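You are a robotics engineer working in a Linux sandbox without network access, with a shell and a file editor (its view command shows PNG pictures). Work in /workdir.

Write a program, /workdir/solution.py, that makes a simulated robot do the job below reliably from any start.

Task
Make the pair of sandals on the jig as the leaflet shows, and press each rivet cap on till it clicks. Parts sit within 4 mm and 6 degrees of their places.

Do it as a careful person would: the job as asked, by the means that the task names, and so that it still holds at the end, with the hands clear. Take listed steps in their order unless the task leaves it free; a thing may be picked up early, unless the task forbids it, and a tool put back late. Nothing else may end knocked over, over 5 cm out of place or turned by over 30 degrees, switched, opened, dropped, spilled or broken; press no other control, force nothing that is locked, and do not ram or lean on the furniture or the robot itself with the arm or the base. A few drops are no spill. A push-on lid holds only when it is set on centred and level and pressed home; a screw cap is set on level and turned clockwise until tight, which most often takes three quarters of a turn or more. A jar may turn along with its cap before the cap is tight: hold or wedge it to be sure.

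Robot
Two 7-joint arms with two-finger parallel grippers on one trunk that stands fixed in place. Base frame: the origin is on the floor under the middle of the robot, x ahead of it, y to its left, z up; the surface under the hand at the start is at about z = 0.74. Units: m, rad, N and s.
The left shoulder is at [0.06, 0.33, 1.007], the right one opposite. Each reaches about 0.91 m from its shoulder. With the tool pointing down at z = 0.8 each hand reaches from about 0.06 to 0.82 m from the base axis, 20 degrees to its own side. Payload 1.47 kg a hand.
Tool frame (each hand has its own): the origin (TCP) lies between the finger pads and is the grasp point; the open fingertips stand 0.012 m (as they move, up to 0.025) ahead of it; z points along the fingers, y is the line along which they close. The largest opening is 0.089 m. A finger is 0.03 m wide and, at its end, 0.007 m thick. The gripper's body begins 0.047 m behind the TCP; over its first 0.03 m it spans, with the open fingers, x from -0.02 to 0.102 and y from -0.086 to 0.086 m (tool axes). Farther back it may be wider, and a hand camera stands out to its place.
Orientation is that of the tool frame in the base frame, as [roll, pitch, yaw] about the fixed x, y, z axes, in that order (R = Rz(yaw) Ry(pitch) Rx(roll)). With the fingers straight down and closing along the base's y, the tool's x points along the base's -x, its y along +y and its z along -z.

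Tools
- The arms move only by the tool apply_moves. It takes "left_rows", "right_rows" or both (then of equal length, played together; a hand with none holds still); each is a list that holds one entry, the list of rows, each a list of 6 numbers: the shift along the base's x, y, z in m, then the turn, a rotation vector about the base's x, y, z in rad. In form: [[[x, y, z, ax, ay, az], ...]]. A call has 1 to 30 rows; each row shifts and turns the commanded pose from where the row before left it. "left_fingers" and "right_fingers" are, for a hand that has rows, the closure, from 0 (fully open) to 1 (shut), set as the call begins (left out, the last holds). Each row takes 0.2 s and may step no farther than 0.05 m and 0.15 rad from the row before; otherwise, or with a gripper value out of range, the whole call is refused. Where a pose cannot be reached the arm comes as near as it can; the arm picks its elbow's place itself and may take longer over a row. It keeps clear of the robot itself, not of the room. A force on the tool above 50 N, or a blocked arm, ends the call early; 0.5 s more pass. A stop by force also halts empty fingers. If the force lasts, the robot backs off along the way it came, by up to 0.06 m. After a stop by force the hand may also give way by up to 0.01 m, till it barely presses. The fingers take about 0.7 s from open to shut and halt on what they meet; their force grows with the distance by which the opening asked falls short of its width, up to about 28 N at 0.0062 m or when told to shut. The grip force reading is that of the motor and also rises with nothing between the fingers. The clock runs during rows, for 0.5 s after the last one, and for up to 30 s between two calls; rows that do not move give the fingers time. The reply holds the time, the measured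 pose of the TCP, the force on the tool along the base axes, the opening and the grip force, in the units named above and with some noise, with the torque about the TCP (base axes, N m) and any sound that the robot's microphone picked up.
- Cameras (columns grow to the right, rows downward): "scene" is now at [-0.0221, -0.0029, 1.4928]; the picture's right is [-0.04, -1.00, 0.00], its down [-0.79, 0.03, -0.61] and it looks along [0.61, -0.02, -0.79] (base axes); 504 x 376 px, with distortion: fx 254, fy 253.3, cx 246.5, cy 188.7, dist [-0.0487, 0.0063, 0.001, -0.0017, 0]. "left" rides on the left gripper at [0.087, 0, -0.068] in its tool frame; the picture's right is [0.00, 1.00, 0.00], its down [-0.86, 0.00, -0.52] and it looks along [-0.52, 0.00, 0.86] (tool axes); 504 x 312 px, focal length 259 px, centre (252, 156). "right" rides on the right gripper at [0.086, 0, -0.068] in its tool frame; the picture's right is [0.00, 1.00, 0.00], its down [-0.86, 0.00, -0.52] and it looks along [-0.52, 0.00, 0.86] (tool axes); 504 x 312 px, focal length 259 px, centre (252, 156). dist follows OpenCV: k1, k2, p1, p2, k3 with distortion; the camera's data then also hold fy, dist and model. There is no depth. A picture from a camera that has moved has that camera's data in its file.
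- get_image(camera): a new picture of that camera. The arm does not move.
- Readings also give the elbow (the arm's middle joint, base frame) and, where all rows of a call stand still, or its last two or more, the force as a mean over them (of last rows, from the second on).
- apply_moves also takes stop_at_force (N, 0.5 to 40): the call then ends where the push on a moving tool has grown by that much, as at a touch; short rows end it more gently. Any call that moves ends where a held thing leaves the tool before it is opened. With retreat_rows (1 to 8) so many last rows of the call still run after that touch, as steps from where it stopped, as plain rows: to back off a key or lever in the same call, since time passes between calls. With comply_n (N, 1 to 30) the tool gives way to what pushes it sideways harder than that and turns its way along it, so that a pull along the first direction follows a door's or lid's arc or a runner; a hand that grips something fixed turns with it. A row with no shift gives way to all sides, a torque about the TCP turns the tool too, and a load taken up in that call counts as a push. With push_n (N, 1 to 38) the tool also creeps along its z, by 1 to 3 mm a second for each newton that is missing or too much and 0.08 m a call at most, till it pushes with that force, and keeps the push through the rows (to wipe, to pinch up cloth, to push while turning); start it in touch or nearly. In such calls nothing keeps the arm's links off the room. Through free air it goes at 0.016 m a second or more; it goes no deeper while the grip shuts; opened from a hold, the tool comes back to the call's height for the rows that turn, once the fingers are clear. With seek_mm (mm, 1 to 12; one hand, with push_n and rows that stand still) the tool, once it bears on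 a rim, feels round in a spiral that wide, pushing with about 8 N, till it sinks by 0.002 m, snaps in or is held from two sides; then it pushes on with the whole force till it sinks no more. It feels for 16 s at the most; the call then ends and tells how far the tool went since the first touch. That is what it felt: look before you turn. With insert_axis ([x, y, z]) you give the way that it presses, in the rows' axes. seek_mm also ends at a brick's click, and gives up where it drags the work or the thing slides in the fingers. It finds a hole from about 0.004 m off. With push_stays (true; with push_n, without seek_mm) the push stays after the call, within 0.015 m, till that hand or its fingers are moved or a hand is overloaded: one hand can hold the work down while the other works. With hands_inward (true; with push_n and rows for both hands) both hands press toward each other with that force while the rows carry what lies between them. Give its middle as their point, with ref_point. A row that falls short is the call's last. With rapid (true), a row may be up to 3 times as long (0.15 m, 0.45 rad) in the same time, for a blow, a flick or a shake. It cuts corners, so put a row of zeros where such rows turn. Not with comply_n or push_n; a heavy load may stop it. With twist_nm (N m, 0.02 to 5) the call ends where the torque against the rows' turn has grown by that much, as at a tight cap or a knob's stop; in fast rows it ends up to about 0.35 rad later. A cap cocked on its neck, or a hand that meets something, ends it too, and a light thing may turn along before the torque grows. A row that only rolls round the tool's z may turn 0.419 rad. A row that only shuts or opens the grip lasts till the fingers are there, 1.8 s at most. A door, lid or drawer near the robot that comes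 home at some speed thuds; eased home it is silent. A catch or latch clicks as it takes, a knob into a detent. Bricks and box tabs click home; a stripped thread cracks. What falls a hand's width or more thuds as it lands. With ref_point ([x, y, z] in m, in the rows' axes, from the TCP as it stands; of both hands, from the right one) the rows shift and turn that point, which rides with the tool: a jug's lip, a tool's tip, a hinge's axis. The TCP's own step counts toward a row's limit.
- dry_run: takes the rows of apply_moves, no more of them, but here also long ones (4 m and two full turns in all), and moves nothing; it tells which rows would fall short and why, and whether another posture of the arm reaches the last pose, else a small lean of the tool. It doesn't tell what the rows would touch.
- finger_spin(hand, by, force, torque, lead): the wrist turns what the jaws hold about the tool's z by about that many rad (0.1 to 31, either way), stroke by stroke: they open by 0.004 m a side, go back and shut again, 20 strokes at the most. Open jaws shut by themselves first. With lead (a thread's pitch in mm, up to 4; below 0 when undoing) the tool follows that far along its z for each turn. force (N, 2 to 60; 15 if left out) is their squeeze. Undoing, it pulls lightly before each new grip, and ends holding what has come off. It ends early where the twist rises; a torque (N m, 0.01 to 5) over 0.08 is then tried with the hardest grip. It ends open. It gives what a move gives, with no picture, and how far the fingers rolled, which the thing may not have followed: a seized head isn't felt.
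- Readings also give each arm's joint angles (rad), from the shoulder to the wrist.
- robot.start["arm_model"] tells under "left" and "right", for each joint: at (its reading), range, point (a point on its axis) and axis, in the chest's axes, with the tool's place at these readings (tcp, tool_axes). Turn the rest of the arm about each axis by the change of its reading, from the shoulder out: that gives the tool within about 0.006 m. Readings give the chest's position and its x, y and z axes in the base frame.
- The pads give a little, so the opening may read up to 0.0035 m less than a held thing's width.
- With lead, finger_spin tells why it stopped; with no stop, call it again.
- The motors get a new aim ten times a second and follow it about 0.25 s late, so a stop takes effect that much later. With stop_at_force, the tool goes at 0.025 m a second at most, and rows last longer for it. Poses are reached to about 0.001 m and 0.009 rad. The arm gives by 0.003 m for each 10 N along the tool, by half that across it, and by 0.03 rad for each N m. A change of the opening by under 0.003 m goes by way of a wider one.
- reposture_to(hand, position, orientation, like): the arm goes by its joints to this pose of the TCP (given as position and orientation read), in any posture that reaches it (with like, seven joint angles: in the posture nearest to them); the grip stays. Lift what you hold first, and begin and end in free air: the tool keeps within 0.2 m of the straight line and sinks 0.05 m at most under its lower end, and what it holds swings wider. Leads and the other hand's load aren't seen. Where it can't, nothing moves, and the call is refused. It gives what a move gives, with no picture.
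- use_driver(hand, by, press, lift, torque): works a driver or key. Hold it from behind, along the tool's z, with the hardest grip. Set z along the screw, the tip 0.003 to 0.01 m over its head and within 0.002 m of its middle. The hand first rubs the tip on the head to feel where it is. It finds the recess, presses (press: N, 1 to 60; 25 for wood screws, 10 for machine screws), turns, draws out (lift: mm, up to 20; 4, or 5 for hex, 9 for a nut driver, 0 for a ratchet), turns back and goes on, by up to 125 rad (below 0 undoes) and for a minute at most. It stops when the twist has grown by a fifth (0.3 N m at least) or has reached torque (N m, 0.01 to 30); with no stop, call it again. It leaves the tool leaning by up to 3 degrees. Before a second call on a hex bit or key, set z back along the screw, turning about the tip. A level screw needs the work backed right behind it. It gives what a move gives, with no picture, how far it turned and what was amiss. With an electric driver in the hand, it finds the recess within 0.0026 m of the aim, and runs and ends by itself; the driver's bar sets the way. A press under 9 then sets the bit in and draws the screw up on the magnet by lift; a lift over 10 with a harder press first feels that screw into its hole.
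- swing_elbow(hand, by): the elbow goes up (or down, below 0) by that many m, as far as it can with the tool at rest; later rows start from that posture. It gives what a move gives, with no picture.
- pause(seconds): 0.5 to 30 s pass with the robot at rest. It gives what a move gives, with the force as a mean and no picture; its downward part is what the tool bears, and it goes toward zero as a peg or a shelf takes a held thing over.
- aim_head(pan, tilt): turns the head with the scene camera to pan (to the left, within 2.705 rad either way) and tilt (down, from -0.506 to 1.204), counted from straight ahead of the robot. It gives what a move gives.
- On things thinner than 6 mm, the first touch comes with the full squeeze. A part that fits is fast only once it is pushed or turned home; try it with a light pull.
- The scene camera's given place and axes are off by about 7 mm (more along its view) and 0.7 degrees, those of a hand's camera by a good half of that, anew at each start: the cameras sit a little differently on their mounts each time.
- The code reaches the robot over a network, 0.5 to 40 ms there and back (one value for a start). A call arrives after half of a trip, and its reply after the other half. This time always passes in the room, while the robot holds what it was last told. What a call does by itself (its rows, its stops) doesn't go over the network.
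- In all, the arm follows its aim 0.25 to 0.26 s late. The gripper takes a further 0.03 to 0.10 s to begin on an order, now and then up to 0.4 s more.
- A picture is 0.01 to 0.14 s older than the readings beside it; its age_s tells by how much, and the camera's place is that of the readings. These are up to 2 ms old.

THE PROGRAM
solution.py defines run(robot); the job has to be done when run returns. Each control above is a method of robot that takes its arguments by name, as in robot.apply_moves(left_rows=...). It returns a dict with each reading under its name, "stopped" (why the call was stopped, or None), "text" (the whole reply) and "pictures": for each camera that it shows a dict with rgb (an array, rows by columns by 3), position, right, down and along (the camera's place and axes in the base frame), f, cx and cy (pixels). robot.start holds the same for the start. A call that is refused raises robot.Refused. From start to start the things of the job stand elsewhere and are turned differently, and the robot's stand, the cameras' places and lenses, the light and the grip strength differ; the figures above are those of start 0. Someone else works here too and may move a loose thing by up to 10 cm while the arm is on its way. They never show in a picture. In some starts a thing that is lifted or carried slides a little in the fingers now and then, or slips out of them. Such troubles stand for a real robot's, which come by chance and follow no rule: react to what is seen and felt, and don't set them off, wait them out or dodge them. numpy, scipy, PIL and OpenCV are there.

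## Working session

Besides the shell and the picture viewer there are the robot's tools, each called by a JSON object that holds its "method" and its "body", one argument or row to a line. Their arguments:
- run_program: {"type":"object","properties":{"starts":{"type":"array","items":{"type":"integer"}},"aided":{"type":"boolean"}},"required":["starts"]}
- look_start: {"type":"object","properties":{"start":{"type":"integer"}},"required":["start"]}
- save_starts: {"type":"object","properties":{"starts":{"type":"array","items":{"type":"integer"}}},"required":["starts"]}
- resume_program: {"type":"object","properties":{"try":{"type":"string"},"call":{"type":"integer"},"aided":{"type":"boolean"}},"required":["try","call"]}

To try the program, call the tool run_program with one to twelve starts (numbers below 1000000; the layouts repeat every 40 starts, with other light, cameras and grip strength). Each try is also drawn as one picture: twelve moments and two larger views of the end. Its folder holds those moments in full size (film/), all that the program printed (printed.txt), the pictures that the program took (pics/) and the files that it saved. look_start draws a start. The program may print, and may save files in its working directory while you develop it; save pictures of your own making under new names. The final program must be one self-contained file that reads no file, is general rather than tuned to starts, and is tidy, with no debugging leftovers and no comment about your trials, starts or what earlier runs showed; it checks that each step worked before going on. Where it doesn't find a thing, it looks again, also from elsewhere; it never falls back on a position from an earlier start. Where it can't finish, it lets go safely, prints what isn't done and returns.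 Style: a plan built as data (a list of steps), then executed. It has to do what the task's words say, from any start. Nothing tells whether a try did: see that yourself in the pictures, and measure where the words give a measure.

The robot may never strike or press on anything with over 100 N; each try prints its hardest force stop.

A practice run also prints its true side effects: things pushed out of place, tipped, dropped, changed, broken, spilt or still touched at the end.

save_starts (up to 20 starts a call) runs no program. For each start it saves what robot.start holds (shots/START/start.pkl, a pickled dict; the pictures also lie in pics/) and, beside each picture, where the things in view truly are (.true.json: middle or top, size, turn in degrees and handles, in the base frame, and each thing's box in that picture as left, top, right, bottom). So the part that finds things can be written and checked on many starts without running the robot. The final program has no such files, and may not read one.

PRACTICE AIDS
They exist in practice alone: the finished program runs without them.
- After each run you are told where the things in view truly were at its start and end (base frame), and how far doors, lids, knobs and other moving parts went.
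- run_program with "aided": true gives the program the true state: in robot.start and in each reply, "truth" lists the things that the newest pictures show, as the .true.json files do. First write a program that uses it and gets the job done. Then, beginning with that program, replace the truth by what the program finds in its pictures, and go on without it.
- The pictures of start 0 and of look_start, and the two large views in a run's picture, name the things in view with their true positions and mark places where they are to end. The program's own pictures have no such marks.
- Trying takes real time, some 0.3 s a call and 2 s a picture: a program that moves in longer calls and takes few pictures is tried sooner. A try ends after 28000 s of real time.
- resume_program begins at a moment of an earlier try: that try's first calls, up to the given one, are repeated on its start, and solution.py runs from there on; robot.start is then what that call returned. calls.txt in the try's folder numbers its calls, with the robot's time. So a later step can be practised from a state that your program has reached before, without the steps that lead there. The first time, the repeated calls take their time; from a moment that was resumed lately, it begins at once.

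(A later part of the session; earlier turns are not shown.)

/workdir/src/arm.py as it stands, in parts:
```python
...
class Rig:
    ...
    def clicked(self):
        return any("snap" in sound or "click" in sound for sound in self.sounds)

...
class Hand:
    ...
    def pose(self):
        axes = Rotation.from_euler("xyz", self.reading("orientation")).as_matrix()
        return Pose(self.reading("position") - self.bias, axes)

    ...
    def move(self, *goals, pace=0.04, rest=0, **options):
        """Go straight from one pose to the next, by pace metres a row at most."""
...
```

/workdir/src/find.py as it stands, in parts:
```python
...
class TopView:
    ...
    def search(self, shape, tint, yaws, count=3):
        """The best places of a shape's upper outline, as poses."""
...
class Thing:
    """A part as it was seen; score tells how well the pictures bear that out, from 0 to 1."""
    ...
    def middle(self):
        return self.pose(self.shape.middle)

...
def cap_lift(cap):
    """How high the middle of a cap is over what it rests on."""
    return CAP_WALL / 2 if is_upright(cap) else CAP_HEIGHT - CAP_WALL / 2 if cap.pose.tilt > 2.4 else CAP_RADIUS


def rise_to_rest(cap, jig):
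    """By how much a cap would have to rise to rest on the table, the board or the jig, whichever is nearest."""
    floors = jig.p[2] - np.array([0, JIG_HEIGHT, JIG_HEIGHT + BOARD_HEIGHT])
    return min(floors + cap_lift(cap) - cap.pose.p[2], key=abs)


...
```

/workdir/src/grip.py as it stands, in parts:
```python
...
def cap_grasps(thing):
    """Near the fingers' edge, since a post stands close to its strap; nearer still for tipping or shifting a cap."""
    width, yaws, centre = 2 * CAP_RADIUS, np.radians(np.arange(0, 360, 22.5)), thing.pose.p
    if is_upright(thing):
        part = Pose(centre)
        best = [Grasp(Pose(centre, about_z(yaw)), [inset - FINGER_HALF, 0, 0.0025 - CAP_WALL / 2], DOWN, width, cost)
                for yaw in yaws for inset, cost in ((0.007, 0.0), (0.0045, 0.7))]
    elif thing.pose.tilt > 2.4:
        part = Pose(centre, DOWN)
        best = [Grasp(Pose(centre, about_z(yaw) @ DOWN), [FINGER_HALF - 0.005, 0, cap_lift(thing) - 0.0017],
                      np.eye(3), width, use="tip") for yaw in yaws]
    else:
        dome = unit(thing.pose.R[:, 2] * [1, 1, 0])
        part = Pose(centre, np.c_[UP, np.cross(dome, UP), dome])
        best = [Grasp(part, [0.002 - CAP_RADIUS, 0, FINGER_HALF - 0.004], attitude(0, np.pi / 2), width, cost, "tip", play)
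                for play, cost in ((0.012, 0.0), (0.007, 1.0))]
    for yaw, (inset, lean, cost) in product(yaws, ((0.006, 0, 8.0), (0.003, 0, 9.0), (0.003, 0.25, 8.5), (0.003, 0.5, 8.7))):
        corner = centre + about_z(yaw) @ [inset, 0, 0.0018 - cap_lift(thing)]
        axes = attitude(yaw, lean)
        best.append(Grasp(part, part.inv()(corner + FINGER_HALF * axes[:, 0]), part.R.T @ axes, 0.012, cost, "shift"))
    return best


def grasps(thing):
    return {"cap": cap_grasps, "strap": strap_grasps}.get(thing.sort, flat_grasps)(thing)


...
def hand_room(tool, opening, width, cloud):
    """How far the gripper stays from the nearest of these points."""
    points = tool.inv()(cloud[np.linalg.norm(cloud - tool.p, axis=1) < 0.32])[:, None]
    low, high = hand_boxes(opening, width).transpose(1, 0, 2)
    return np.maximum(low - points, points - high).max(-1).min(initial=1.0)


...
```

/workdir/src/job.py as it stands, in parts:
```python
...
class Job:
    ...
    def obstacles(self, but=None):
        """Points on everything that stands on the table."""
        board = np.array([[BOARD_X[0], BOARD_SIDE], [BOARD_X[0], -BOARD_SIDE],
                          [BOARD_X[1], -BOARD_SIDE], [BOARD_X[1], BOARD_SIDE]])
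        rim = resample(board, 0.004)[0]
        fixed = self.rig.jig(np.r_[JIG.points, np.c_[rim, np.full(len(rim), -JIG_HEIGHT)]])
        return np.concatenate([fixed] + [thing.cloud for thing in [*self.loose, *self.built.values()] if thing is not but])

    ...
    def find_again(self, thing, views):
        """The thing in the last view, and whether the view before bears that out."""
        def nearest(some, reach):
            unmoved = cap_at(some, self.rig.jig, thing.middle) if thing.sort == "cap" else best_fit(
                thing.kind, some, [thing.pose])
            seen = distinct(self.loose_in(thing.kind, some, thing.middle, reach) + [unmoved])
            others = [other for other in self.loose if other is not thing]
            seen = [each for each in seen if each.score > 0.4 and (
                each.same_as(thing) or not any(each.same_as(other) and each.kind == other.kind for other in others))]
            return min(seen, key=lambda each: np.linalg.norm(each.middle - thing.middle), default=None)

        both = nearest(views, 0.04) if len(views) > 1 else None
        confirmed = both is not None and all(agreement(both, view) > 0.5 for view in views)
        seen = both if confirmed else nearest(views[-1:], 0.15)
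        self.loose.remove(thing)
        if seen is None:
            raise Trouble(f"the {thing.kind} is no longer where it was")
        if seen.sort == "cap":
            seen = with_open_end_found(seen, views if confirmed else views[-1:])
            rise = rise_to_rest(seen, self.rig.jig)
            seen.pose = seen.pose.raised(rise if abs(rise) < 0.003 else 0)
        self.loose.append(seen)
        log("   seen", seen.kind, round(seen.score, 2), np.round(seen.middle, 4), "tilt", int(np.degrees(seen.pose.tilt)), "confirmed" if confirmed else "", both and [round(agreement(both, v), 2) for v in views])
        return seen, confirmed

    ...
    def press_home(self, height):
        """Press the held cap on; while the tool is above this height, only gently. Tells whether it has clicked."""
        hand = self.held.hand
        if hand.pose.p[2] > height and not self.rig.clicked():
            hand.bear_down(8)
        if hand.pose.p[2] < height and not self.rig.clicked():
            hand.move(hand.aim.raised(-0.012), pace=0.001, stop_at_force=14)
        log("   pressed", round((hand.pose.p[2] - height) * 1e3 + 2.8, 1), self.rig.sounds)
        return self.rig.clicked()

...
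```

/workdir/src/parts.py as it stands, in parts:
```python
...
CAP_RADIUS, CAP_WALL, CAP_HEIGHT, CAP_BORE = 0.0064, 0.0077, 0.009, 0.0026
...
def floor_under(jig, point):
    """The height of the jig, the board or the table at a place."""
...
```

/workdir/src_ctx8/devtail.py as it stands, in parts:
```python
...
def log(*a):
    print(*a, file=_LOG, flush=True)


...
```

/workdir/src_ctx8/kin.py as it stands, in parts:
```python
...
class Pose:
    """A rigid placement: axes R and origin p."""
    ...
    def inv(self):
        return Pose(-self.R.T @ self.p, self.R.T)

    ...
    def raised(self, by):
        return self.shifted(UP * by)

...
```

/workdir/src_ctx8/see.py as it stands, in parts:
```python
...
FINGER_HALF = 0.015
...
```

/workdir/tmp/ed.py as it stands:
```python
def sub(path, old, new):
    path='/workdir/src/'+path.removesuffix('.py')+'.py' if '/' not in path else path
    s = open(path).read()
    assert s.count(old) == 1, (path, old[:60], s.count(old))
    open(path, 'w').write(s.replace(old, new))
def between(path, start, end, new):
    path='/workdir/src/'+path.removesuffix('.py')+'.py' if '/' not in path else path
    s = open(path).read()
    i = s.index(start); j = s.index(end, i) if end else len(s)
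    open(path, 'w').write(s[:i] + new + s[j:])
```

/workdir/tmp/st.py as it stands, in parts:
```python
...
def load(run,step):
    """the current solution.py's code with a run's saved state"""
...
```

```bash
cd /workdir && sed -n '/== cap 2 of the left/,/held cap/p' runs/037_start103/log.txt | head -22| tail -12 | cut -c1-200; sed -n '/== cap 4 of the left/,/held cap/p' runs/037_start83/log.txt | head -22 | tail -12| cut -c1-200; cat > tmp/a.py <<'E'
import re,glob,numpy as np
rows=[]
for f in sorted(glob.glob('/workdir/runs/03[457]*/log.txt')):
    L=open(f).read().splitlines()
    for i,l in enumerate(L):
        if re.match(r'move \w+ cap seat',l):
            seen=[x for x in L[max(0,i-6):i] if 'seen cap' in x]
            held=[x for x in L[i:i+14] if 'held cap' in x]
            shut=[x for x in L[i:i+10] if "_fingers': 1.0" in x]
            if not(seen and held and shut): continue
            z=float(re.search(r'\[(.*?)\]',seen[-1])[1].split()[2]); hz=float(re.findall(r'\[(.*?)\]',held[0])[1].split()[2]); tz=float(re.search(r'p\[(.*?)\]',shut[0])[1].split()[2])
            pr=[]
            for x in L[i+1:]:
                if x.startswith('==') or x.startswith('move'): break
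                if 'pressed' in x: pr.append((float(x.split()[1]),'snap' in x))
            rows.append((f[14:26],z,tz,hz,pr))
hz=np.array([r[3] for r in rows]); print(len(rows),np.percentile(hz,[0,1,5,25,50,75,95,100]))
for r in rows:
    low=[p for p in r[4] if p[0]<2.5 and not p[1]]
    if low or r[3]<22: print(r[0],r[1],'tool-cap %.1f'%((r[2]-r[1])*1e3),r[3],r[4])
E
python3 tmp/a.py
```

```text
   t503.6 apply r n6 p[0.4184 0.0317 0.8003] w0.0398 f[-0.9  0.  -0.1] q[ 0.7  0.4  0.1  2.1 -0.1  0.7  2.4] {'right_fingers': 0.551}  
   [pic v079 right]
      bore [0. 0. 1.] [array([], dtype=float64), array([-0.38, -0.37])]
   seen cap 0.86 [0.419  0.0398 0.7521] tilt 0 confirmed [1.0, 0.99]
move right cap seat [0.633 0.016 0.817]
   t505.9 apply r n2 p[0.4186 0.0318 0.8003] w0.0245 f[ 0.   0.1 -0.6] q[ 0.7  0.4  0.1  2.1 -0.1  0.7  2.4] {'right_fingers': 0.721}  
   t506.8 apply r n2 p[0.4192 0.0314 0.791 ] w0.0245 f[-0.6  0.5 -1.6] q[ 0.7  0.4  0.1  2.1 -0.1  0.7  2.4]   
   t508.3 apply r n5 p[0.4194 0.0316 0.7748] w0.0245 f[ 0.6  0.  -0.3] q[ 0.7  0.4  0.1  2.1 -0.1  0.6  2.4] {'stop_at_force': 6}  
   t510.0 apply r n4 p[0.4194 0.0316 0.7748] w0.0129 f[ 0.4  0.3 -0.8] q[ 0.7  0.4  0.1  2.1 -0.1  0.6  2.4] {'right_fingers': 1.0}  
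   t511.2 apply r n3 p[0.4191 0.031  0.7952] w0.0129 f[-0.2  0.9  0.7] q[ 0.7  0.4  0.1  2.1 -0.1  0.7  2.4]   
   [pic v080 right]
   held cap 1.0 [-0.5  0.1 -2.  -0.   1.9  0. ] [-8.7  0.1 20.7]
   t615.7 apply r n4 p[0.3262 0.0327 0.8036] w0.0402 f[ 0.5 -0.4  0. ] q[ 0.9  0.2  0.   2.3 -0.   0.6 -0.6] {'right_fingers': 0.551}  
   [pic v095 right]
      bore [-0.    0.01  1.  ] [array([], dtype=float64), array([-0.44, -0.11])]
   seen cap 0.9 [0.3262 0.0268 0.7526] tilt 0 confirmed [1.0, 1.0]
move right cap seat [ 0.46  -0.029  0.818]
   t617.8 apply r n2 p[0.3262 0.0351 0.8014] w0.0252 f[-0.3 -0.2  0. ] q[ 0.9  0.2  0.   2.3 -0.   0.6 -0.6] {'right_fingers': 0.721}  
   t618.7 apply r n2 p[0.3254 0.0354 0.79  ] w0.0252 f[ 0.7 -0.1 -0.1] q[ 0.9  0.2  0.   2.3 -0.   0.6 -0.6]   
   t620.0 apply r n4 p[0.3271 0.0355 0.7755] w0.0252 f[ 0.4 -0.3  0.4] q[ 0.9  0.3  0.   2.3 -0.   0.6 -0.6] {'stop_at_force': 6}  
   t621.7 apply r n4 p[0.3271 0.0355 0.7754] w0.0130 f[ 0.2 -0.3 -0.1] q[ 0.9  0.3  0.   2.3 -0.   0.6 -0.6] {'right_fingers': 1.0}  
   t622.9 apply r n3 p[0.3258 0.0364 0.7965] w0.0130 f[-0.6 -0.2 -0.9] q[ 0.9  0.2  0.   2.3 -0.   0.6 -0.6]   
   [pic v096 right]
   held cap 1.0 [-0.4  0.1 -1.5  0.   0.7  0. ] [-9.   0.1 21.3]Traceback (most recent call last):
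  File "/workdir/tmp/a.py", line 15, in <module>
    if 'pressed' in x: pr.append((float(x.split()[1]),'snap' in x))
                                  ~~~~~^^^^^^^^^^^^^^
ValueError: could not convert string to float: '['
```

```bash
cd /workdir && sed -i 's/03\[457\]/03[57]/' tmp/a.py && python3 tmp/a.py; python3 - <<'E'
import numpy as np
td=lambda o:np.sqrt(0.055**2-(o/2-0.0088)**2)-0.030
print(td(0.0128), td(0.0128)+0.0025-0.00385)
E
```

```text
190 [20.6   21.056 21.6   22.6   23.1   23.5   24.2   25.4  ]
035_start58/ 0.7525 tool-cap 22.8 21.1 [(4.5, False), (-0.0, True)]
035_start66/ 0.7437 tool-cap 22.2 21.4 [(-0.6, True)]
035_start66/ 0.7437 tool-cap 22.7 21.7 [(-0.1, True)]
035_start66/ 0.7437 tool-cap 22.4 21.7 [(4.2, False), (-0.1, True)]
035_start67/ 0.7528 tool-cap 22.5 21.8 [(-0.9, True)]
035_start70/ 0.7526 tool-cap 22.6 21.7 [(-1.1, True)]
035_start70/ 0.7526 tool-cap 22.9 21.8 [(-1.0, True)]
035_start74/ 0.7526 tool-cap 22.7 21.6 [(-0.3, True)]
035_start76/ 0.7525 tool-cap 22.2 21.2 [(0.6, False), (0.7, False), (0.7, False), (4.2, False), (1.3, False), (0.6, True)]
037_start103 0.7521 tool-cap 22.7 20.7 [(0.8, False), (1.2, False), (4.4, False), (4.4, False), (4.4, False), (4.4, False), (3.8, False), (4.1, False)]
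037_start103 0.7521 tool-cap 23.1 21.4 [(-0.2, False), (-0.1, False), (0.4, False), (0.1, False), (0.5, True)]
037_start103 0.7521 tool-cap 23.4 21.6 [(-0.5, True)]
037_start80/ 0.7528 tool-cap 22.5 20.6 [(1.0, False), (0.2, True)]
037_start83/ 0.7526 tool-cap 22.8 21.3 [(3.3, False), (0.8, False), (0.7, False), (4.0, False), (0.6, False), (3.7, False), (3.1, False), (0.5, False)]
037_start86/ 0.7523 tool-cap 23.7 21.6 [(-0.3, True)]
037_start86/ 0.7523 tool-cap 23.9 21.6 [(-0.5, True)]
037_start90/ 0.7525 tool-cap 23.2 21.7 [(0.0, True)]
037_start94/ 0.7526 tool-cap 22.9 21.4 [(-0.7, True)]
037_start94/ 0.7526 tool-cap 22.7 21.8 [(-0.9, True)]
037_start96/ 0.7435 tool-cap 23.0 21.7 [(0.7, True)]
037_start96/ 0.7487 tool-cap 22.6 24.0 [(6.1, False), (5.7, False), (6.4, False), (2.0, False), (0.3, False), (5.0, False), (4.7, False), (0.0, False)]
037_start99/ 0.7525 tool-cap 22.9 21.3 [(-0.3, False), (-0.0, False), (-0.4, False), (-0.0, False), (-0.2, True)]
0.024947611413054162 0.02359761141305416
```

```bash
cd /workdir && cat > tmp/e.py <<'E'
from ed import *
sub('grip','[inset - FINGER_HALF, 0, 0.0025 - CAP_WALL / 2]','[inset - FINGER_HALF, 0, 0.0033 - CAP_WALL / 2]')
sub('job','''            rise = rise_to_rest(seen, self.rig.jig)
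            seen.pose = seen.pose.raised(rise if abs(rise) < 0.003 else 0)
''','''            rise = floor_under(self.rig.jig, seen.middle) + cap_lift(seen) - seen.middle[2]
            seen.pose = seen.pose.raised(rise if abs(rise) < 0.007 else 0)
''')
sub('job','''        if hand.pose.p[2] < height and not self.rig.clicked():
            hand.move(hand.aim.raised(-0.012), pace=0.001, stop_at_force=14)
''','''        for force in (14, 22):
            if hand.pose.p[2] < height and not self.rig.clicked():
                hand.move(hand.aim.raised(-0.015), pace=0.001, stop_at_force=force)
''')
E
python3 tmp/e.py; sed -n '/== right footbed/,/== red strap/p' runs/037_start103/log.txt | cut -c1-165 | head -50
```

```text
== right footbed on the right sandal (step 7, call 142, cpu 37)
   t210.3 apply l n1 p[0.5265 0.0687 0.8836] w0.0888 f[ 0.6  1.6 -0.3] q[ 0.4  0.3  0.1  1.9 -0.   1.   0.5]   
   t213.4 repos l n0 p[0.3012 0.6049 1.0079] w0.0888 f[ 0.4 -0.1  0.4] q[-0.9 -0.4  0.   2.3  0.   1.2 -0.9]   
   t215.1 apply l n2 p[0.3004 0.605  1.0079] w0.0888 f[ 0.3  0.8 -0.2] q[-0.9 -0.4  0.   2.3  0.   1.2 -0.9]   
   t219.0 repos r n0 p[ 0.6087 -0.4154  0.8916] w0.0882 f[ 1.3 -1.  -0.7] q[-0.1  0.7  0.1  1.3 -0.3  1.6  2.7]   
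   t219.9 apply r n2 p[ 0.6085 -0.4153  0.8919] w0.0882 f[-0.3  0.1  0.5] q[-0.1  0.7  0.1  1.3 -0.3  1.6  2.7] {'right_fingers': 0.0}  
   [pic v034 right]
   seen right footbed 1.0 [ 0.5863 -0.4273  0.7512] tilt 4  None
   t223.3 apply r n7 p[ 0.5006 -0.1989  0.9889] w0.0882 f[0.7 0.  0.6] q[ 0.1  0.3  0.3  1.5 -0.2  1.7  3. ]   
TROUBLE the right hand finds no clear way
   state 50 (at 50, call 149, cpu 41)
   t227.1 repos r n0 p[ 0.5727 -0.4052  0.8924] w0.0882 f[-0.5  0.2  0.4] q[-0.1  0.1  0.1  2.2 -0.6  0.7  1.5]   
   t228.1 apply r n2 p[ 0.5727 -0.4052  0.8924] w0.0882 f[-0.2  0.5  0.8] q[-0.1  0.1  0.1  2.2 -0.6  0.7  1.5] {'right_fingers': 0.0}  
   [pic v035 right]
   seen right footbed 1.0 [ 0.5858 -0.4275  0.7511] tilt 4  None
   t230.9 apply r n6 p[ 0.4998 -0.1995  0.9879] w0.0882 f[-0.1  0.3 -0.8] q[ 0.2 -0.1  0.3  2.1 -0.5  1.1  1.7]   
TROUBLE the right hand finds no clear way
   state 51 (at 51, call 153, cpu 44)
   t234.8 repos r n0 p[ 0.6082 -0.4155  0.8915] w0.0882 f[ 0.3 -0.1  0.1] q[-0.   0.7 -0.   1.3 -0.2  1.6  2.6]   
   t235.7 apply r n2 p[ 0.6081 -0.415   0.892 ] w0.0882 f[0.7 0.6 0.5] q[-0.   0.7 -0.   1.3 -0.2  1.6  2.6] {'right_fingers': 0.0}  
   [pic v036 right]
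   seen right footbed 1.0 [ 0.5863 -0.4271  0.751 ] tilt 4  None
   t239.5 repos r n0 p[ 0.6053 -0.4703  0.8838] w0.0882 f[-0.5 -0.1 -0.4] q[-0.   0.5 -0.   1.6 -0.6  1.3  2.1]   
   t240.6 apply r n3 p[ 0.6055 -0.4699  0.8101] w0.0400 f[-0.7  0.6 -0.8] q[-0.   0.7 -0.   1.6 -0.6  1.2  2.2] {'right_fingers': 0.551}  
   [pic v037 right]
   seen right footbed 0.93 [ 0.5861 -0.4272  0.7514] tilt 6 confirmed [1.0, 0.95]
move right right footbed aside [ 0.607 -0.315  0.779]
   t243.6 apply r n2 p[ 0.605  -0.471   0.8116] w0.0368 f[ 0.6 -0.6  0.7] q[-0.   0.6 -0.   1.7 -0.6  1.1  2.2] {'right_fingers': 0.587}  
   t244.5 apply r n2 p[ 0.6054 -0.4705  0.8021] w0.0368 f[ 1.   0.1 -0.4] q[-0.   0.7 -0.   1.7 -0.6  1.1  2.2]   
   t246.4 apply r n7 p[ 0.6053 -0.4696  0.7729] w0.0368 f[-0.2  0.9 -0.5] q[-0.   0.7 -0.   1.7 -0.6  1.1  2.2] {'stop_at_force': 6}  
   t248.0 apply r n4 p[ 0.6053 -0.4696  0.7732] w0.0211 f[-0.5 -0.1  1.1] q[-0.   0.7 -0.   1.7 -0.6  1.1  2.2] {'right_fingers': 1.0}  
   t249.1 apply r n3 p[ 0.6055 -0.4698  0.7926] w0.0211 f[ 0.7 -0.4  0.2] q[-0.   0.7 -0.   1.7 -0.6  1.1  2.2]   
   [pic v038 right]
   held right footbed 0.86 [ -0.2   0.3  -0.1 -11.5   8.2  -4. ] [-44.7  31.3   3.4]
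   t251.5 apply r n9 p[ 0.6062 -0.3146  0.8227] w0.0211 f[-0.3  0.3  0.2] q[ 0.2  0.7  0.1  1.5 -0.6  1.4  2.4]   
   [pic v039 right]
   held right footbed 0.94 [-0.   0.2 -0.1  1.7 -7.1  3.2] [-44.7  31.5   3.3]
   t252.5 apply r n2 p[ 0.6057 -0.3151  0.7883] w0.0211 f[ 0.6 -0.2 -0.9] q[ 0.2  0.8  0.   1.5 -0.6  1.3  2.4]   
   t254.7 apply r n14 p[ 0.6072 -0.3148  0.7806] w0.0211 f[-0.3 -0.7 -0.5] q[ 0.2  0.8  0.   1.5 -0.6  1.3  2.4] {'stop_at_force': 2.5} stopped in row 8 (right hand)
   t256.2 apply r n3 p[ 0.6072 -0.3147  0.7806] w0.0338 f[-0.4 -0.6  0.1] q[ 0.2  0.8  0.   1.5 -0.6  1.3  2.4] {'right_fingers': 0.628}  
   t257.1 apply r n2 p[ 0.6094 -0.3048  0.8071] w0.0338 f[-0.7  0.2  0.1] q[ 0.2  0.8  0.   1.5 -0.6  1.4  2.4]   
   t258.7 apply r n2 p[ 0.6092 -0.3046  0.8833] w0.0338 f[ 0.5 -0.1  0.4] q[ 0.3  0.7  0.   1.4 -0.6  1.5  2.3]   
   t265.0 repos r n0 p[ 0.6092 -0.2878  0.8948] w0.0338 f[ 0.2  0.1 -0.8] q[-0.2  0.7  0.2  1.3  0.1  1.6 -2.6]   
   t266.3 apply r n2 p[ 0.6092 -0.2878  0.8948] w0.0886 f[-0.4 -0.3  0.2] q[-0.2  0.7  0.2  1.3  0.1  1.6 -2.6] {'right_fingers': 0.0}  
   [pic v040 right]
   seen right footbed 1.0 [ 0.588  -0.2749  0.7545] tilt 0  None
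   t269.1 apply r n8 p[ 0.6483 -0.2956  0.7992] w0.0667 f[-0.1  0.7  0.6] q[-0.1  0.6  0.2  1.7 -0.2  0.8 -2.7] {'right_fingers': 0.249}  
   [pic v041 right]
   seen right footbed 1.0 [ 0.5878 -0.2749  0.754 ] tilt 0 confirmed [1.0, 1.0]
move right right footbed seat [ 0.525 -0.058  0.801]
```

```bash
cd /workdir && ./L 037_start83 | sed -n '/== right footbed/,/== red strap/p' | cut -c1-150; ./L 037_start94 | sed -n '/== right sole/,/== right footbed/p' | cut -c1-150
```

```text
== right footbed on the right sandal (step 7, call 153, cpu 38)
   seen right footbed 1.0 [ 0.5125 -0.4507  0.7536] tilt 7  None
   seen right footbed 0.99 [ 0.5122 -0.451   0.7537] tilt 8 confirmed [1.0, 1.0]
move right right footbed aside [ 0.445 -0.298  0.776]
   held right footbed 0.99 [  0.8  -0.8  -0.2  -5.3   8.2 -25.5] [ 44.4 -31.8  27.6]
TROUBLE the right footbed slipped out of the fingers
   state 50 (at 50, call 170, cpu 46)
   seen right footbed 1.0 [ 0.5101 -0.4465  0.7545] tilt 7  None
   seen right footbed 1.0 [ 0.51   -0.4467  0.7545] tilt 7 confirmed [1.0, 1.0]
move right right footbed aside [ 0.496 -0.325  0.771]
   held right footbed 0.99 [ 0.9 -0.2 -0.3 22.  18.2 14.3] [ 3.1  3.3 22.4]
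   held right footbed 0.99 [ 0.  -0.   0.  -1.  -0.5  0.5] [ 3.2  3.3 22.4]
   seen right footbed 0.99 [ 0.4917 -0.323   0.7548] tilt 0  None
   seen right footbed 0.99 [ 0.4915 -0.3233  0.7546] tilt 0 confirmed [1.0, 1.0]
move right right footbed seat [ 0.427 -0.106  0.801]
   held right footbed 1.0 [0.3 0.6 0.  8.9 8.5 6.3] [-62.2   0.6  24.4]
TROUBLE the right footbed slipped out of the fingers
   state 51 (at 51, call 204, cpu 56)
   seen right footbed 1.0 [ 0.4621 -0.2351  0.766 ] tilt 7  None
   seen right footbed 1.0 [ 0.462  -0.2354  0.7667] tilt 7 confirmed [1.0, 1.0]
move right right footbed seat [ 0.427 -0.106  0.801]
   held right footbed 1.0 [-0.2  0.8 -0.2 -3.5 -6.6  4. ] [-65.4   0.8  24.7]
   held right footbed 1.0 [ 0.1  0.1  0.1 -1.   3.1 -1.9] [-65.2   0.9  24.8]
   jig [ 0.1 -0.1 -0.  -0.   0.  -0.6] 1.0
   held right footbed 1.0 [-0.   0.   0.  -1.2  0.1 -0.4] [-65.2   0.9  24.9]
   jig [ 0.1 -0.   0.   0.   0.   0.7] 1.0
   inserted [0. 0.] [-0.  -1.6  0.9 -0.9 -3.4 -1.5]
   check right footbed 0.95 [ 0.1 -1.2  0.5 -1.4 -0.5  3.9] high 0.6 0.96
== red strap on the left sandal (step 8, call 229, cpu 60)
== right sole on the right sandal (step 5, call 86, cpu 27)
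   seen right sole 0.96 [ 0.4487 -0.2507  0.7637] tilt 0  None
   seen right sole 0.95 [ 0.4488 -0.2505  0.7635] tilt 0 confirmed [0.96, 0.97]
move right right sole seat [ 0.375 -0.107  0.793]
   held right sole 0.9 [-0.2 -0.7 -0.2 -3.6 -5.   1.3] [63.4 -0.7 27.9]
   held right sole 0.94 [ 0.1 -0.  -0.1  0.2 -0.2 -0.3] [63.6 -0.7 27.9]
   jig [-0.1  0.2  0.   0.   0.   0. ] 0.99
   held right sole 0.89 [-0.   0.  -0.  -0.   0.1 -0.3] [63.6 -0.7 27.8]
   jig [-0.   0.3 -0.   0.   0.  -0.1] 1.0
   inserted [0. 0.] [ 0.4  0.9  1.2  3.9 -7.  -0.7]
   check right sole 0.57 [  0.4   1.2   1.6  28.4 -11.6  -1.9] high 3.7 0.95
TROUBLE the right sole does not sit right
   state 50 (at 50, call 112, cpu 31)
   seen right sole 0.98 [ 0.4392 -0.1069  0.7819] tilt 1  None
   seen right sole 0.96 [ 0.4394 -0.1067  0.7817] tilt 2 confirmed [0.98, 0.94]
move right right sole seat [ 0.375 -0.107  0.793]
   held right sole 0.89 [-0.2 -0.8 -0.1  4.6  0.8 -0.6] [64.2 -0.8 27.6]
   held right sole 0.93 [-0.  -0.   0.   0.5 -0.3 -0.1] [64.2 -0.9 27.7]
   jig [-0.2  0.5  0.   0.   0.   0.3] 1.0
   held right sole 0.88 [ 0.  -0.  -0.   0.1 -0.2 -0.4] [64.2 -0.9 27.6]
   jig [-0.1  0.2  0.   0.   0.   0.5] 1.0
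   inserted [0. 0.] [-0.1  0.3  0.3  3.4 -2.4 -1.6]
   check right sole 0.55 [-0.2  0.5 -0.4 -1.9  3.2 -0.1] high -0.0 0.9
   jig [-0.3  0.3 -0.   0.  -0.  -0. ] 0.64
   sandal [ -0.1 -61.6  -4.4] 0.0005
== left footbed on the left sandal (step 6, call 135, cpu 34)
   seen left footbed 1.0 [0.4202 0.3151 0.7538] tilt 0  None
   seen left footbed 0.9 [0.4203 0.3145 0.7536] tilt 0 confirmed [1.0, 0.93]
move left left footbed seat [0.376 0.018 0.801]
   held left footbed 0.2 [-1.2 -0.3  0.8 -5.1  5.7 14.9] [63.  -0.3 25.2]
TROUBLE the left footbed does not sit in the fingers as it should
   state 51 (at 51, call 150, cpu 38)
   seen left footbed 1.0 [0.4179 0.3143 0.7537] tilt 0  None
   seen left footbed 1.0 [0.418  0.314  0.7536] tilt 0 confirmed [1.0, 1.0]
move left left footbed seat [0.376 0.018 0.801]
   held left footbed 1.0 [ 0.2  1.   0.   4.  -4.2  0.4] [63.7  1.  24.4]
TROUBLE the left footbed slipped out of the fingers
   state 52 (at 52, call 165, cpu 42)
   seen left footbed 1.0 [0.4213 0.2787 0.7536] tilt 0  None
   seen left footbed 1.0 [0.4213 0.2785 0.7538] tilt 0 confirmed [1.0, 1.0]
move left left footbed seat [0.376 0.018 0.801]
   held left footbed 1.0 [ 0.3  0.8  0.4  2.7 -1.8 -2.7] [64.7  0.8 25.6]
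   held left footbed 1.0 [-0.   0.   0.  -0.5 -0.4  0.3] [64.7  0.8 25.6]
   jig [-0.2  0.   0.  -0.   0.  -0.5] 1.0
   held left footbed 1.0 [ 0.   0.   0.  -0.2 -0.1  0.2] [64.7  0.8 25.6]
   jig [-0.1 -0.2  0.  -0.   0.  -0.1] 1.0
   inserted [0. 0.] [-0.  -0.4  0.4  0.3 -0.8  0.7]
   check left footbed 0.64 [-0.3 -0.7 -0.3 -3.5  4.6 -0.2] high 0.2 0.98
== right footbed on the right sandal (step 7, call 189, cpu 45)
```

```bash
cd /workdir && sed -n 125,275p src/see.py
```

```text
# ---------------------------------------------------------------- edge models

class Shape:
    """A rigid part as points on its edges, each with the normals of the two faces that meet there."""

    def __init__(self):
        self.points, self.tangents, self.first, self.second = (np.zeros((0, 3)) for _ in range(4))
        self.tints, self.drawn = np.zeros(0, "U8"), np.zeros(0, bool)
        self.faces, self.corners = [], np.zeros((0, 3))

    def add(self, points, tangents, first, second, tint, drawn=False):
        """Edges show where they are the part's outline; drawn ones wherever their first face shows."""
        for name, rows in (("points", points), ("tangents", tangents), ("first", first), ("second", second)):
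            setattr(self, name, np.r_[getattr(self, name), np.broadcast_to(rows, np.shape(points))])
        self.tints = np.r_[self.tints, [tint] * len(points)]
        self.drawn = np.r_[self.drawn, [drawn] * len(points)]

    def add_rim(self, outline, height, facing, tint, drawn=False, step=0.003, frame=Pose(), closed=True):
        """The edge of a flat face that lies to the left of its outline and looks up (1) or down (-1)."""
        flat, along = resample(outline, step, closed)
        points, along = np.c_[flat, np.full(len(flat), height)], np.c_[along, np.zeros(len(flat))]
        self.add(frame(points), along @ frame.R.T, facing * frame.R[:, 2], np.cross(along, UP) @ frame.R.T, tint, drawn)

    def add_wall(self, outline, low, high, tint, count=3, frame=Pose(), closed=True):
        """The upright side of a prism: it shows an edge wherever it turns away from the camera."""
        ring = np.c_[outline, np.zeros(len(outline))]
        normals = np.cross(unit(np.roll(ring, -1, 0) - ring), UP) @ frame.R.T
        inner = slice(None) if closed else slice(1, -1)
        for share in (np.arange(count) + 0.5) / count:
            self.add(frame(ring + UP * (low + share * (high - low)))[inner], frame.R[:, 2], normals[inner],
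                     np.roll(normals, 1, 0)[inner], tint)

    def add_solid(self, outline, low, high, frame=Pose()):
        """A prism that hides what lies behind it."""
        bottom, top = (frame(np.c_[outline, np.full(len(outline), z)]) for z in (low, high))
        self.corners = np.r_[self.corners, bottom, top]
        self.faces += [bottom[None], top[None], np.stack([bottom, top, np.roll(top, -1, 0), np.roll(bottom, -1, 0)], 1)]

    @property
    def middle(self):
        return (self.corners.min(0) + self.corners.max(0)) / 2

    def silhouette(self, view, pose):
        mask = np.zeros(view.clear.shape, np.uint8)
        for faces in self.faces:
            for face in np.round(view.project(pose(faces)) * 16).astype(np.int32):
                cv2.fillPoly(mask, [face], 1, shift=4)
        return mask


def resample(outline, step, closed=True):
    """Evenly spaced points on a line, with its direction at each."""
    line = np.r_[outline, outline[:1]] if closed else np.asarray(outline)
    run = np.r_[0, np.cumsum(np.linalg.norm(np.diff(line, axis=0), axis=1))]
    count = max(int(round(run[-1] / step)), 2)
    marks = (np.arange(count) + 0.5) * run[-1] / count
    before, points, after = (np.stack([np.interp(marks + d, run, axis) for axis in line.T], 1)
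                             for d in (-0.3 * step, 0, 0.3 * step))
    return points, unit(after - before)


def circle(centre, radius, count=24):
    angles = np.arange(count) * 2 * np.pi / count
    return np.asarray(centre) + radius * np.c_[np.cos(angles), np.sin(angles)]


def visible_edges(view, shape, pose):
    """Indices, pixels and outward picture directions of the edge points that this view should show."""
    sight = unit(pose.inv()(view.eye.p) - shape.points)
    first, second = (sight * shape.first).sum(1), (sight * shape.second).sum(1)
    thin_wall = (second > 0) & (second < 0.25) & (shape.tints == "blue")
    index = np.flatnonzero(np.where(shape.drawn, (first > 0.1) & ~thin_wall, first * second < 0))
    if not len(index):
        return index, np.zeros((0, 2)), np.zeros((0, 2))
    points, drawn = shape.points[index], shape.drawn[index]
    outward = shape.second[index] + shape.first[index] * ~drawn[:, None]
    pixels = view.project(pose(points))
    normals = unit(view.project(pose(points + 1e-4 * shape.tangents[index])) - pixels)[:, ::-1] * [1, -1]
    normals *= np.sign(((view.project(pose(points + 1e-4 * outward)) - pixels) * normals).sum(1))[:, None]
    keep = view.shows(pixels + 2 * normals) & view.shows(pixels - 2 * normals)
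    if shape.faces:
        keep &= drawn | (view.sample(shape.silhouette(view, pose), pixels + 2.2 * normals) == 0)
    return index[keep], pixels[keep], normals[keep]


def match_edges(view, shape, pose, reach):
    """Search across each expected edge for the real one: indices, pixels found, directions and weights."""
    index, pixels, normals = visible_edges(view, shape, pose)
    if not len(index):
        return index, pixels, normals, np.zeros(0)
    offsets = np.arange(-reach - 2.5, reach + 2.6, 0.25)
    lines = pixels[:, None] + offsets[:, None] * normals[:, None]
    aside = normals[:, None, ::-1] * [0.7, -0.7]
    picture = view.unstitched if shape.tints[0] in ("brown", "red") else view.rgb
    colours = (view.sample(picture, lines + aside) + view.sample(picture, lines - aside)) / 2
    likeness = np.zeros(colours.shape[:2], np.float32)
    for tint in set(shape.tints[index]):
        rows = shape.tints[index] == tint
        likeness[rows] = TINTS[tint](colours[rows])
    seen = view.shows(lines)
    drop = np.minimum(likeness[:, 4:-16] - likeness[:, 16:-4], 0.8) * (seen[:, 4:-16] & seen[:, 16:-4])
    drop += 0.25 * np.minimum(likeness[:, 8:-12] - likeness[:, 12:-8], 0.8) * (drop > 0)
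    best = (drop * (1 - 0.45 * (offsets[10:-10] / reach) ** 2)).argmax(1)
    rows = np.arange(len(index))
    around = colours[rows[:, None], best[:, None] + np.arange(21)]
    change = around[:, 4] - around[:, 16]
    grey = change @ LUMA
    axis = grey[:, None] * LUMA + 0.03 * (change - grey[:, None])
    level = np.einsum("nsc,nc->ns", around, axis)
    slope = level[:, :-4] - level[:, 4:]
    peak = slope[:, 4:-4].argmax(1) + 4
    crest = np.maximum(slope - 0.5 * slope[rows, peak][:, None], 0) * (np.abs(np.arange(17) - peak[:, None]) <= 4)
    shift = offsets[best + 2] + 0.25 * (crest @ np.arange(17)) / (crest.sum(1) + 1e-9)
    weights = ramp(drop[rows, best], 0.12, 0.45) * (crest.sum(1) > 0)
    return index, pixels + shift[:, None] * normals, normals, weights


def solve(misses, weights, values, prior, scale, steps=3):
    """Robust least squares: misses(values) in pixels; prior(values) in standard deviations."""
    probes = np.eye(len(values)) * 1e-5
    for _ in range(steps):
        r, s = misses(values), prior(values)
        J = np.stack([misses(values + d) - r for d in probes], 1) / 1e-5
        S = np.stack([prior(values + d) - s for d in probes], 1) / 1e-5
        w = weights / (1 + (r / scale) ** 2) ** 2 / max(scale, 1.0) ** 2
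        values = values - np.linalg.solve(J.T @ (w[:, None] * J) + S.T @ S, J.T @ (w * r) + S.T @ s)
    return values


def fit_pose(views, shape, guess, spread, reaches=(8, 5, 3, 2, 2), carriers=None):
    """Move a shape onto its edges in the views. Gives the pose and the share of its edges that were found.

    spread is how far the guess may be off, along and about its outer axes. With carriers (one pose for
    each view) the guess and the result are counted in the carrier's frame.
    """
    carriers = carriers or [Pose()] * len(views)
    step = np.zeros(6)

    def misses(values):
        pose = guess.nudged(values)
        return np.concatenate([((view.project((carrier @ pose)(shape.points[index])) - found) * normals).sum(1)
                               for view, carrier, (index, found, normals, _) in zip(views, carriers, matches)])

    for reach in reaches:
        matches = [match_edges(view, shape, carrier @ guess.nudged(step), reach)
                   for view, carrier in zip(views, carriers)]
        weights = np.concatenate([match[3] for match in matches])
        if weights.sum() < 8:
            return guess, 0.0
        step = solve(misses, weights, step, lambda values: values / spread, max(0.5 * reach, 0.9))
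    return guess.nudged(step), float(np.mean(weights * ramp(np.abs(misses(step)), 1.6, 0.8)))
```

```bash
cd /workdir && python3 build.py grip,job dev && cat > tmp/a.py <<'E'
from st import *
import cv2
m,job=load('037_start80',19)
jig=job.rig.jig; job.loose=[]
cloud=job.obstacles(); loc=jig.inv()(cloud)
from scipy.spatial import cKDTree
res=0.003; xs=np.arange(-0.112,0.113,res); ys=np.arange(-0.012,0.126,res)
im=np.zeros((len(ys),len(xs),3),np.uint8)
out=np.float32(m.OUTLINE+[0,m.POCKET_Y])*1000; out2=np.float32(m.OUTLINE*[1,-1]-[0,m.POCKET_Y])*1000
tree=cKDTree(loc)
for j,y in enumerate(ys):
  for i,x in enumerate(xs):
    d=max(cv2.pointPolygonTest(o,(x*1e3,y*1e3),True) for o in (out,out2))
    if -6.4<d<0: continue
    z=0.0178+0.00385 if d>=0 else 0.00385
    if d>=0 and (tree.query([x,y,z+0.002])[0]<0.0062 ): continue
    th=m.Thing('cap',m.Pose(jig([x,y,z])))
    near=cloud[np.linalg.norm(loc[:,:2]-[x,y],axis=1)<0.13][::2]
    ok=None
    for g in sorted(m.grasps(th),key=lambda g:g.cost):
        if m.hand_room(g.tool,g.opening,g.width,near)>-0.0005: ok=g; break
    im[j,i]=(0,0,255) if ok is None else ((0,160,0) if d<0 else (120,255,120)) if ok.use=='fit' else (0,220,220)
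cv2.imwrite('/workdir/tmp/a.png',cv2.resize(im[::-1],None,fx=10,fy=10,interpolation=cv2.INTER_NEAREST))
E
time python3 tmp/a.py
```

```text
1915 lines
real	2m40.513s
user	2m38.562s
sys	0m0.223s
```

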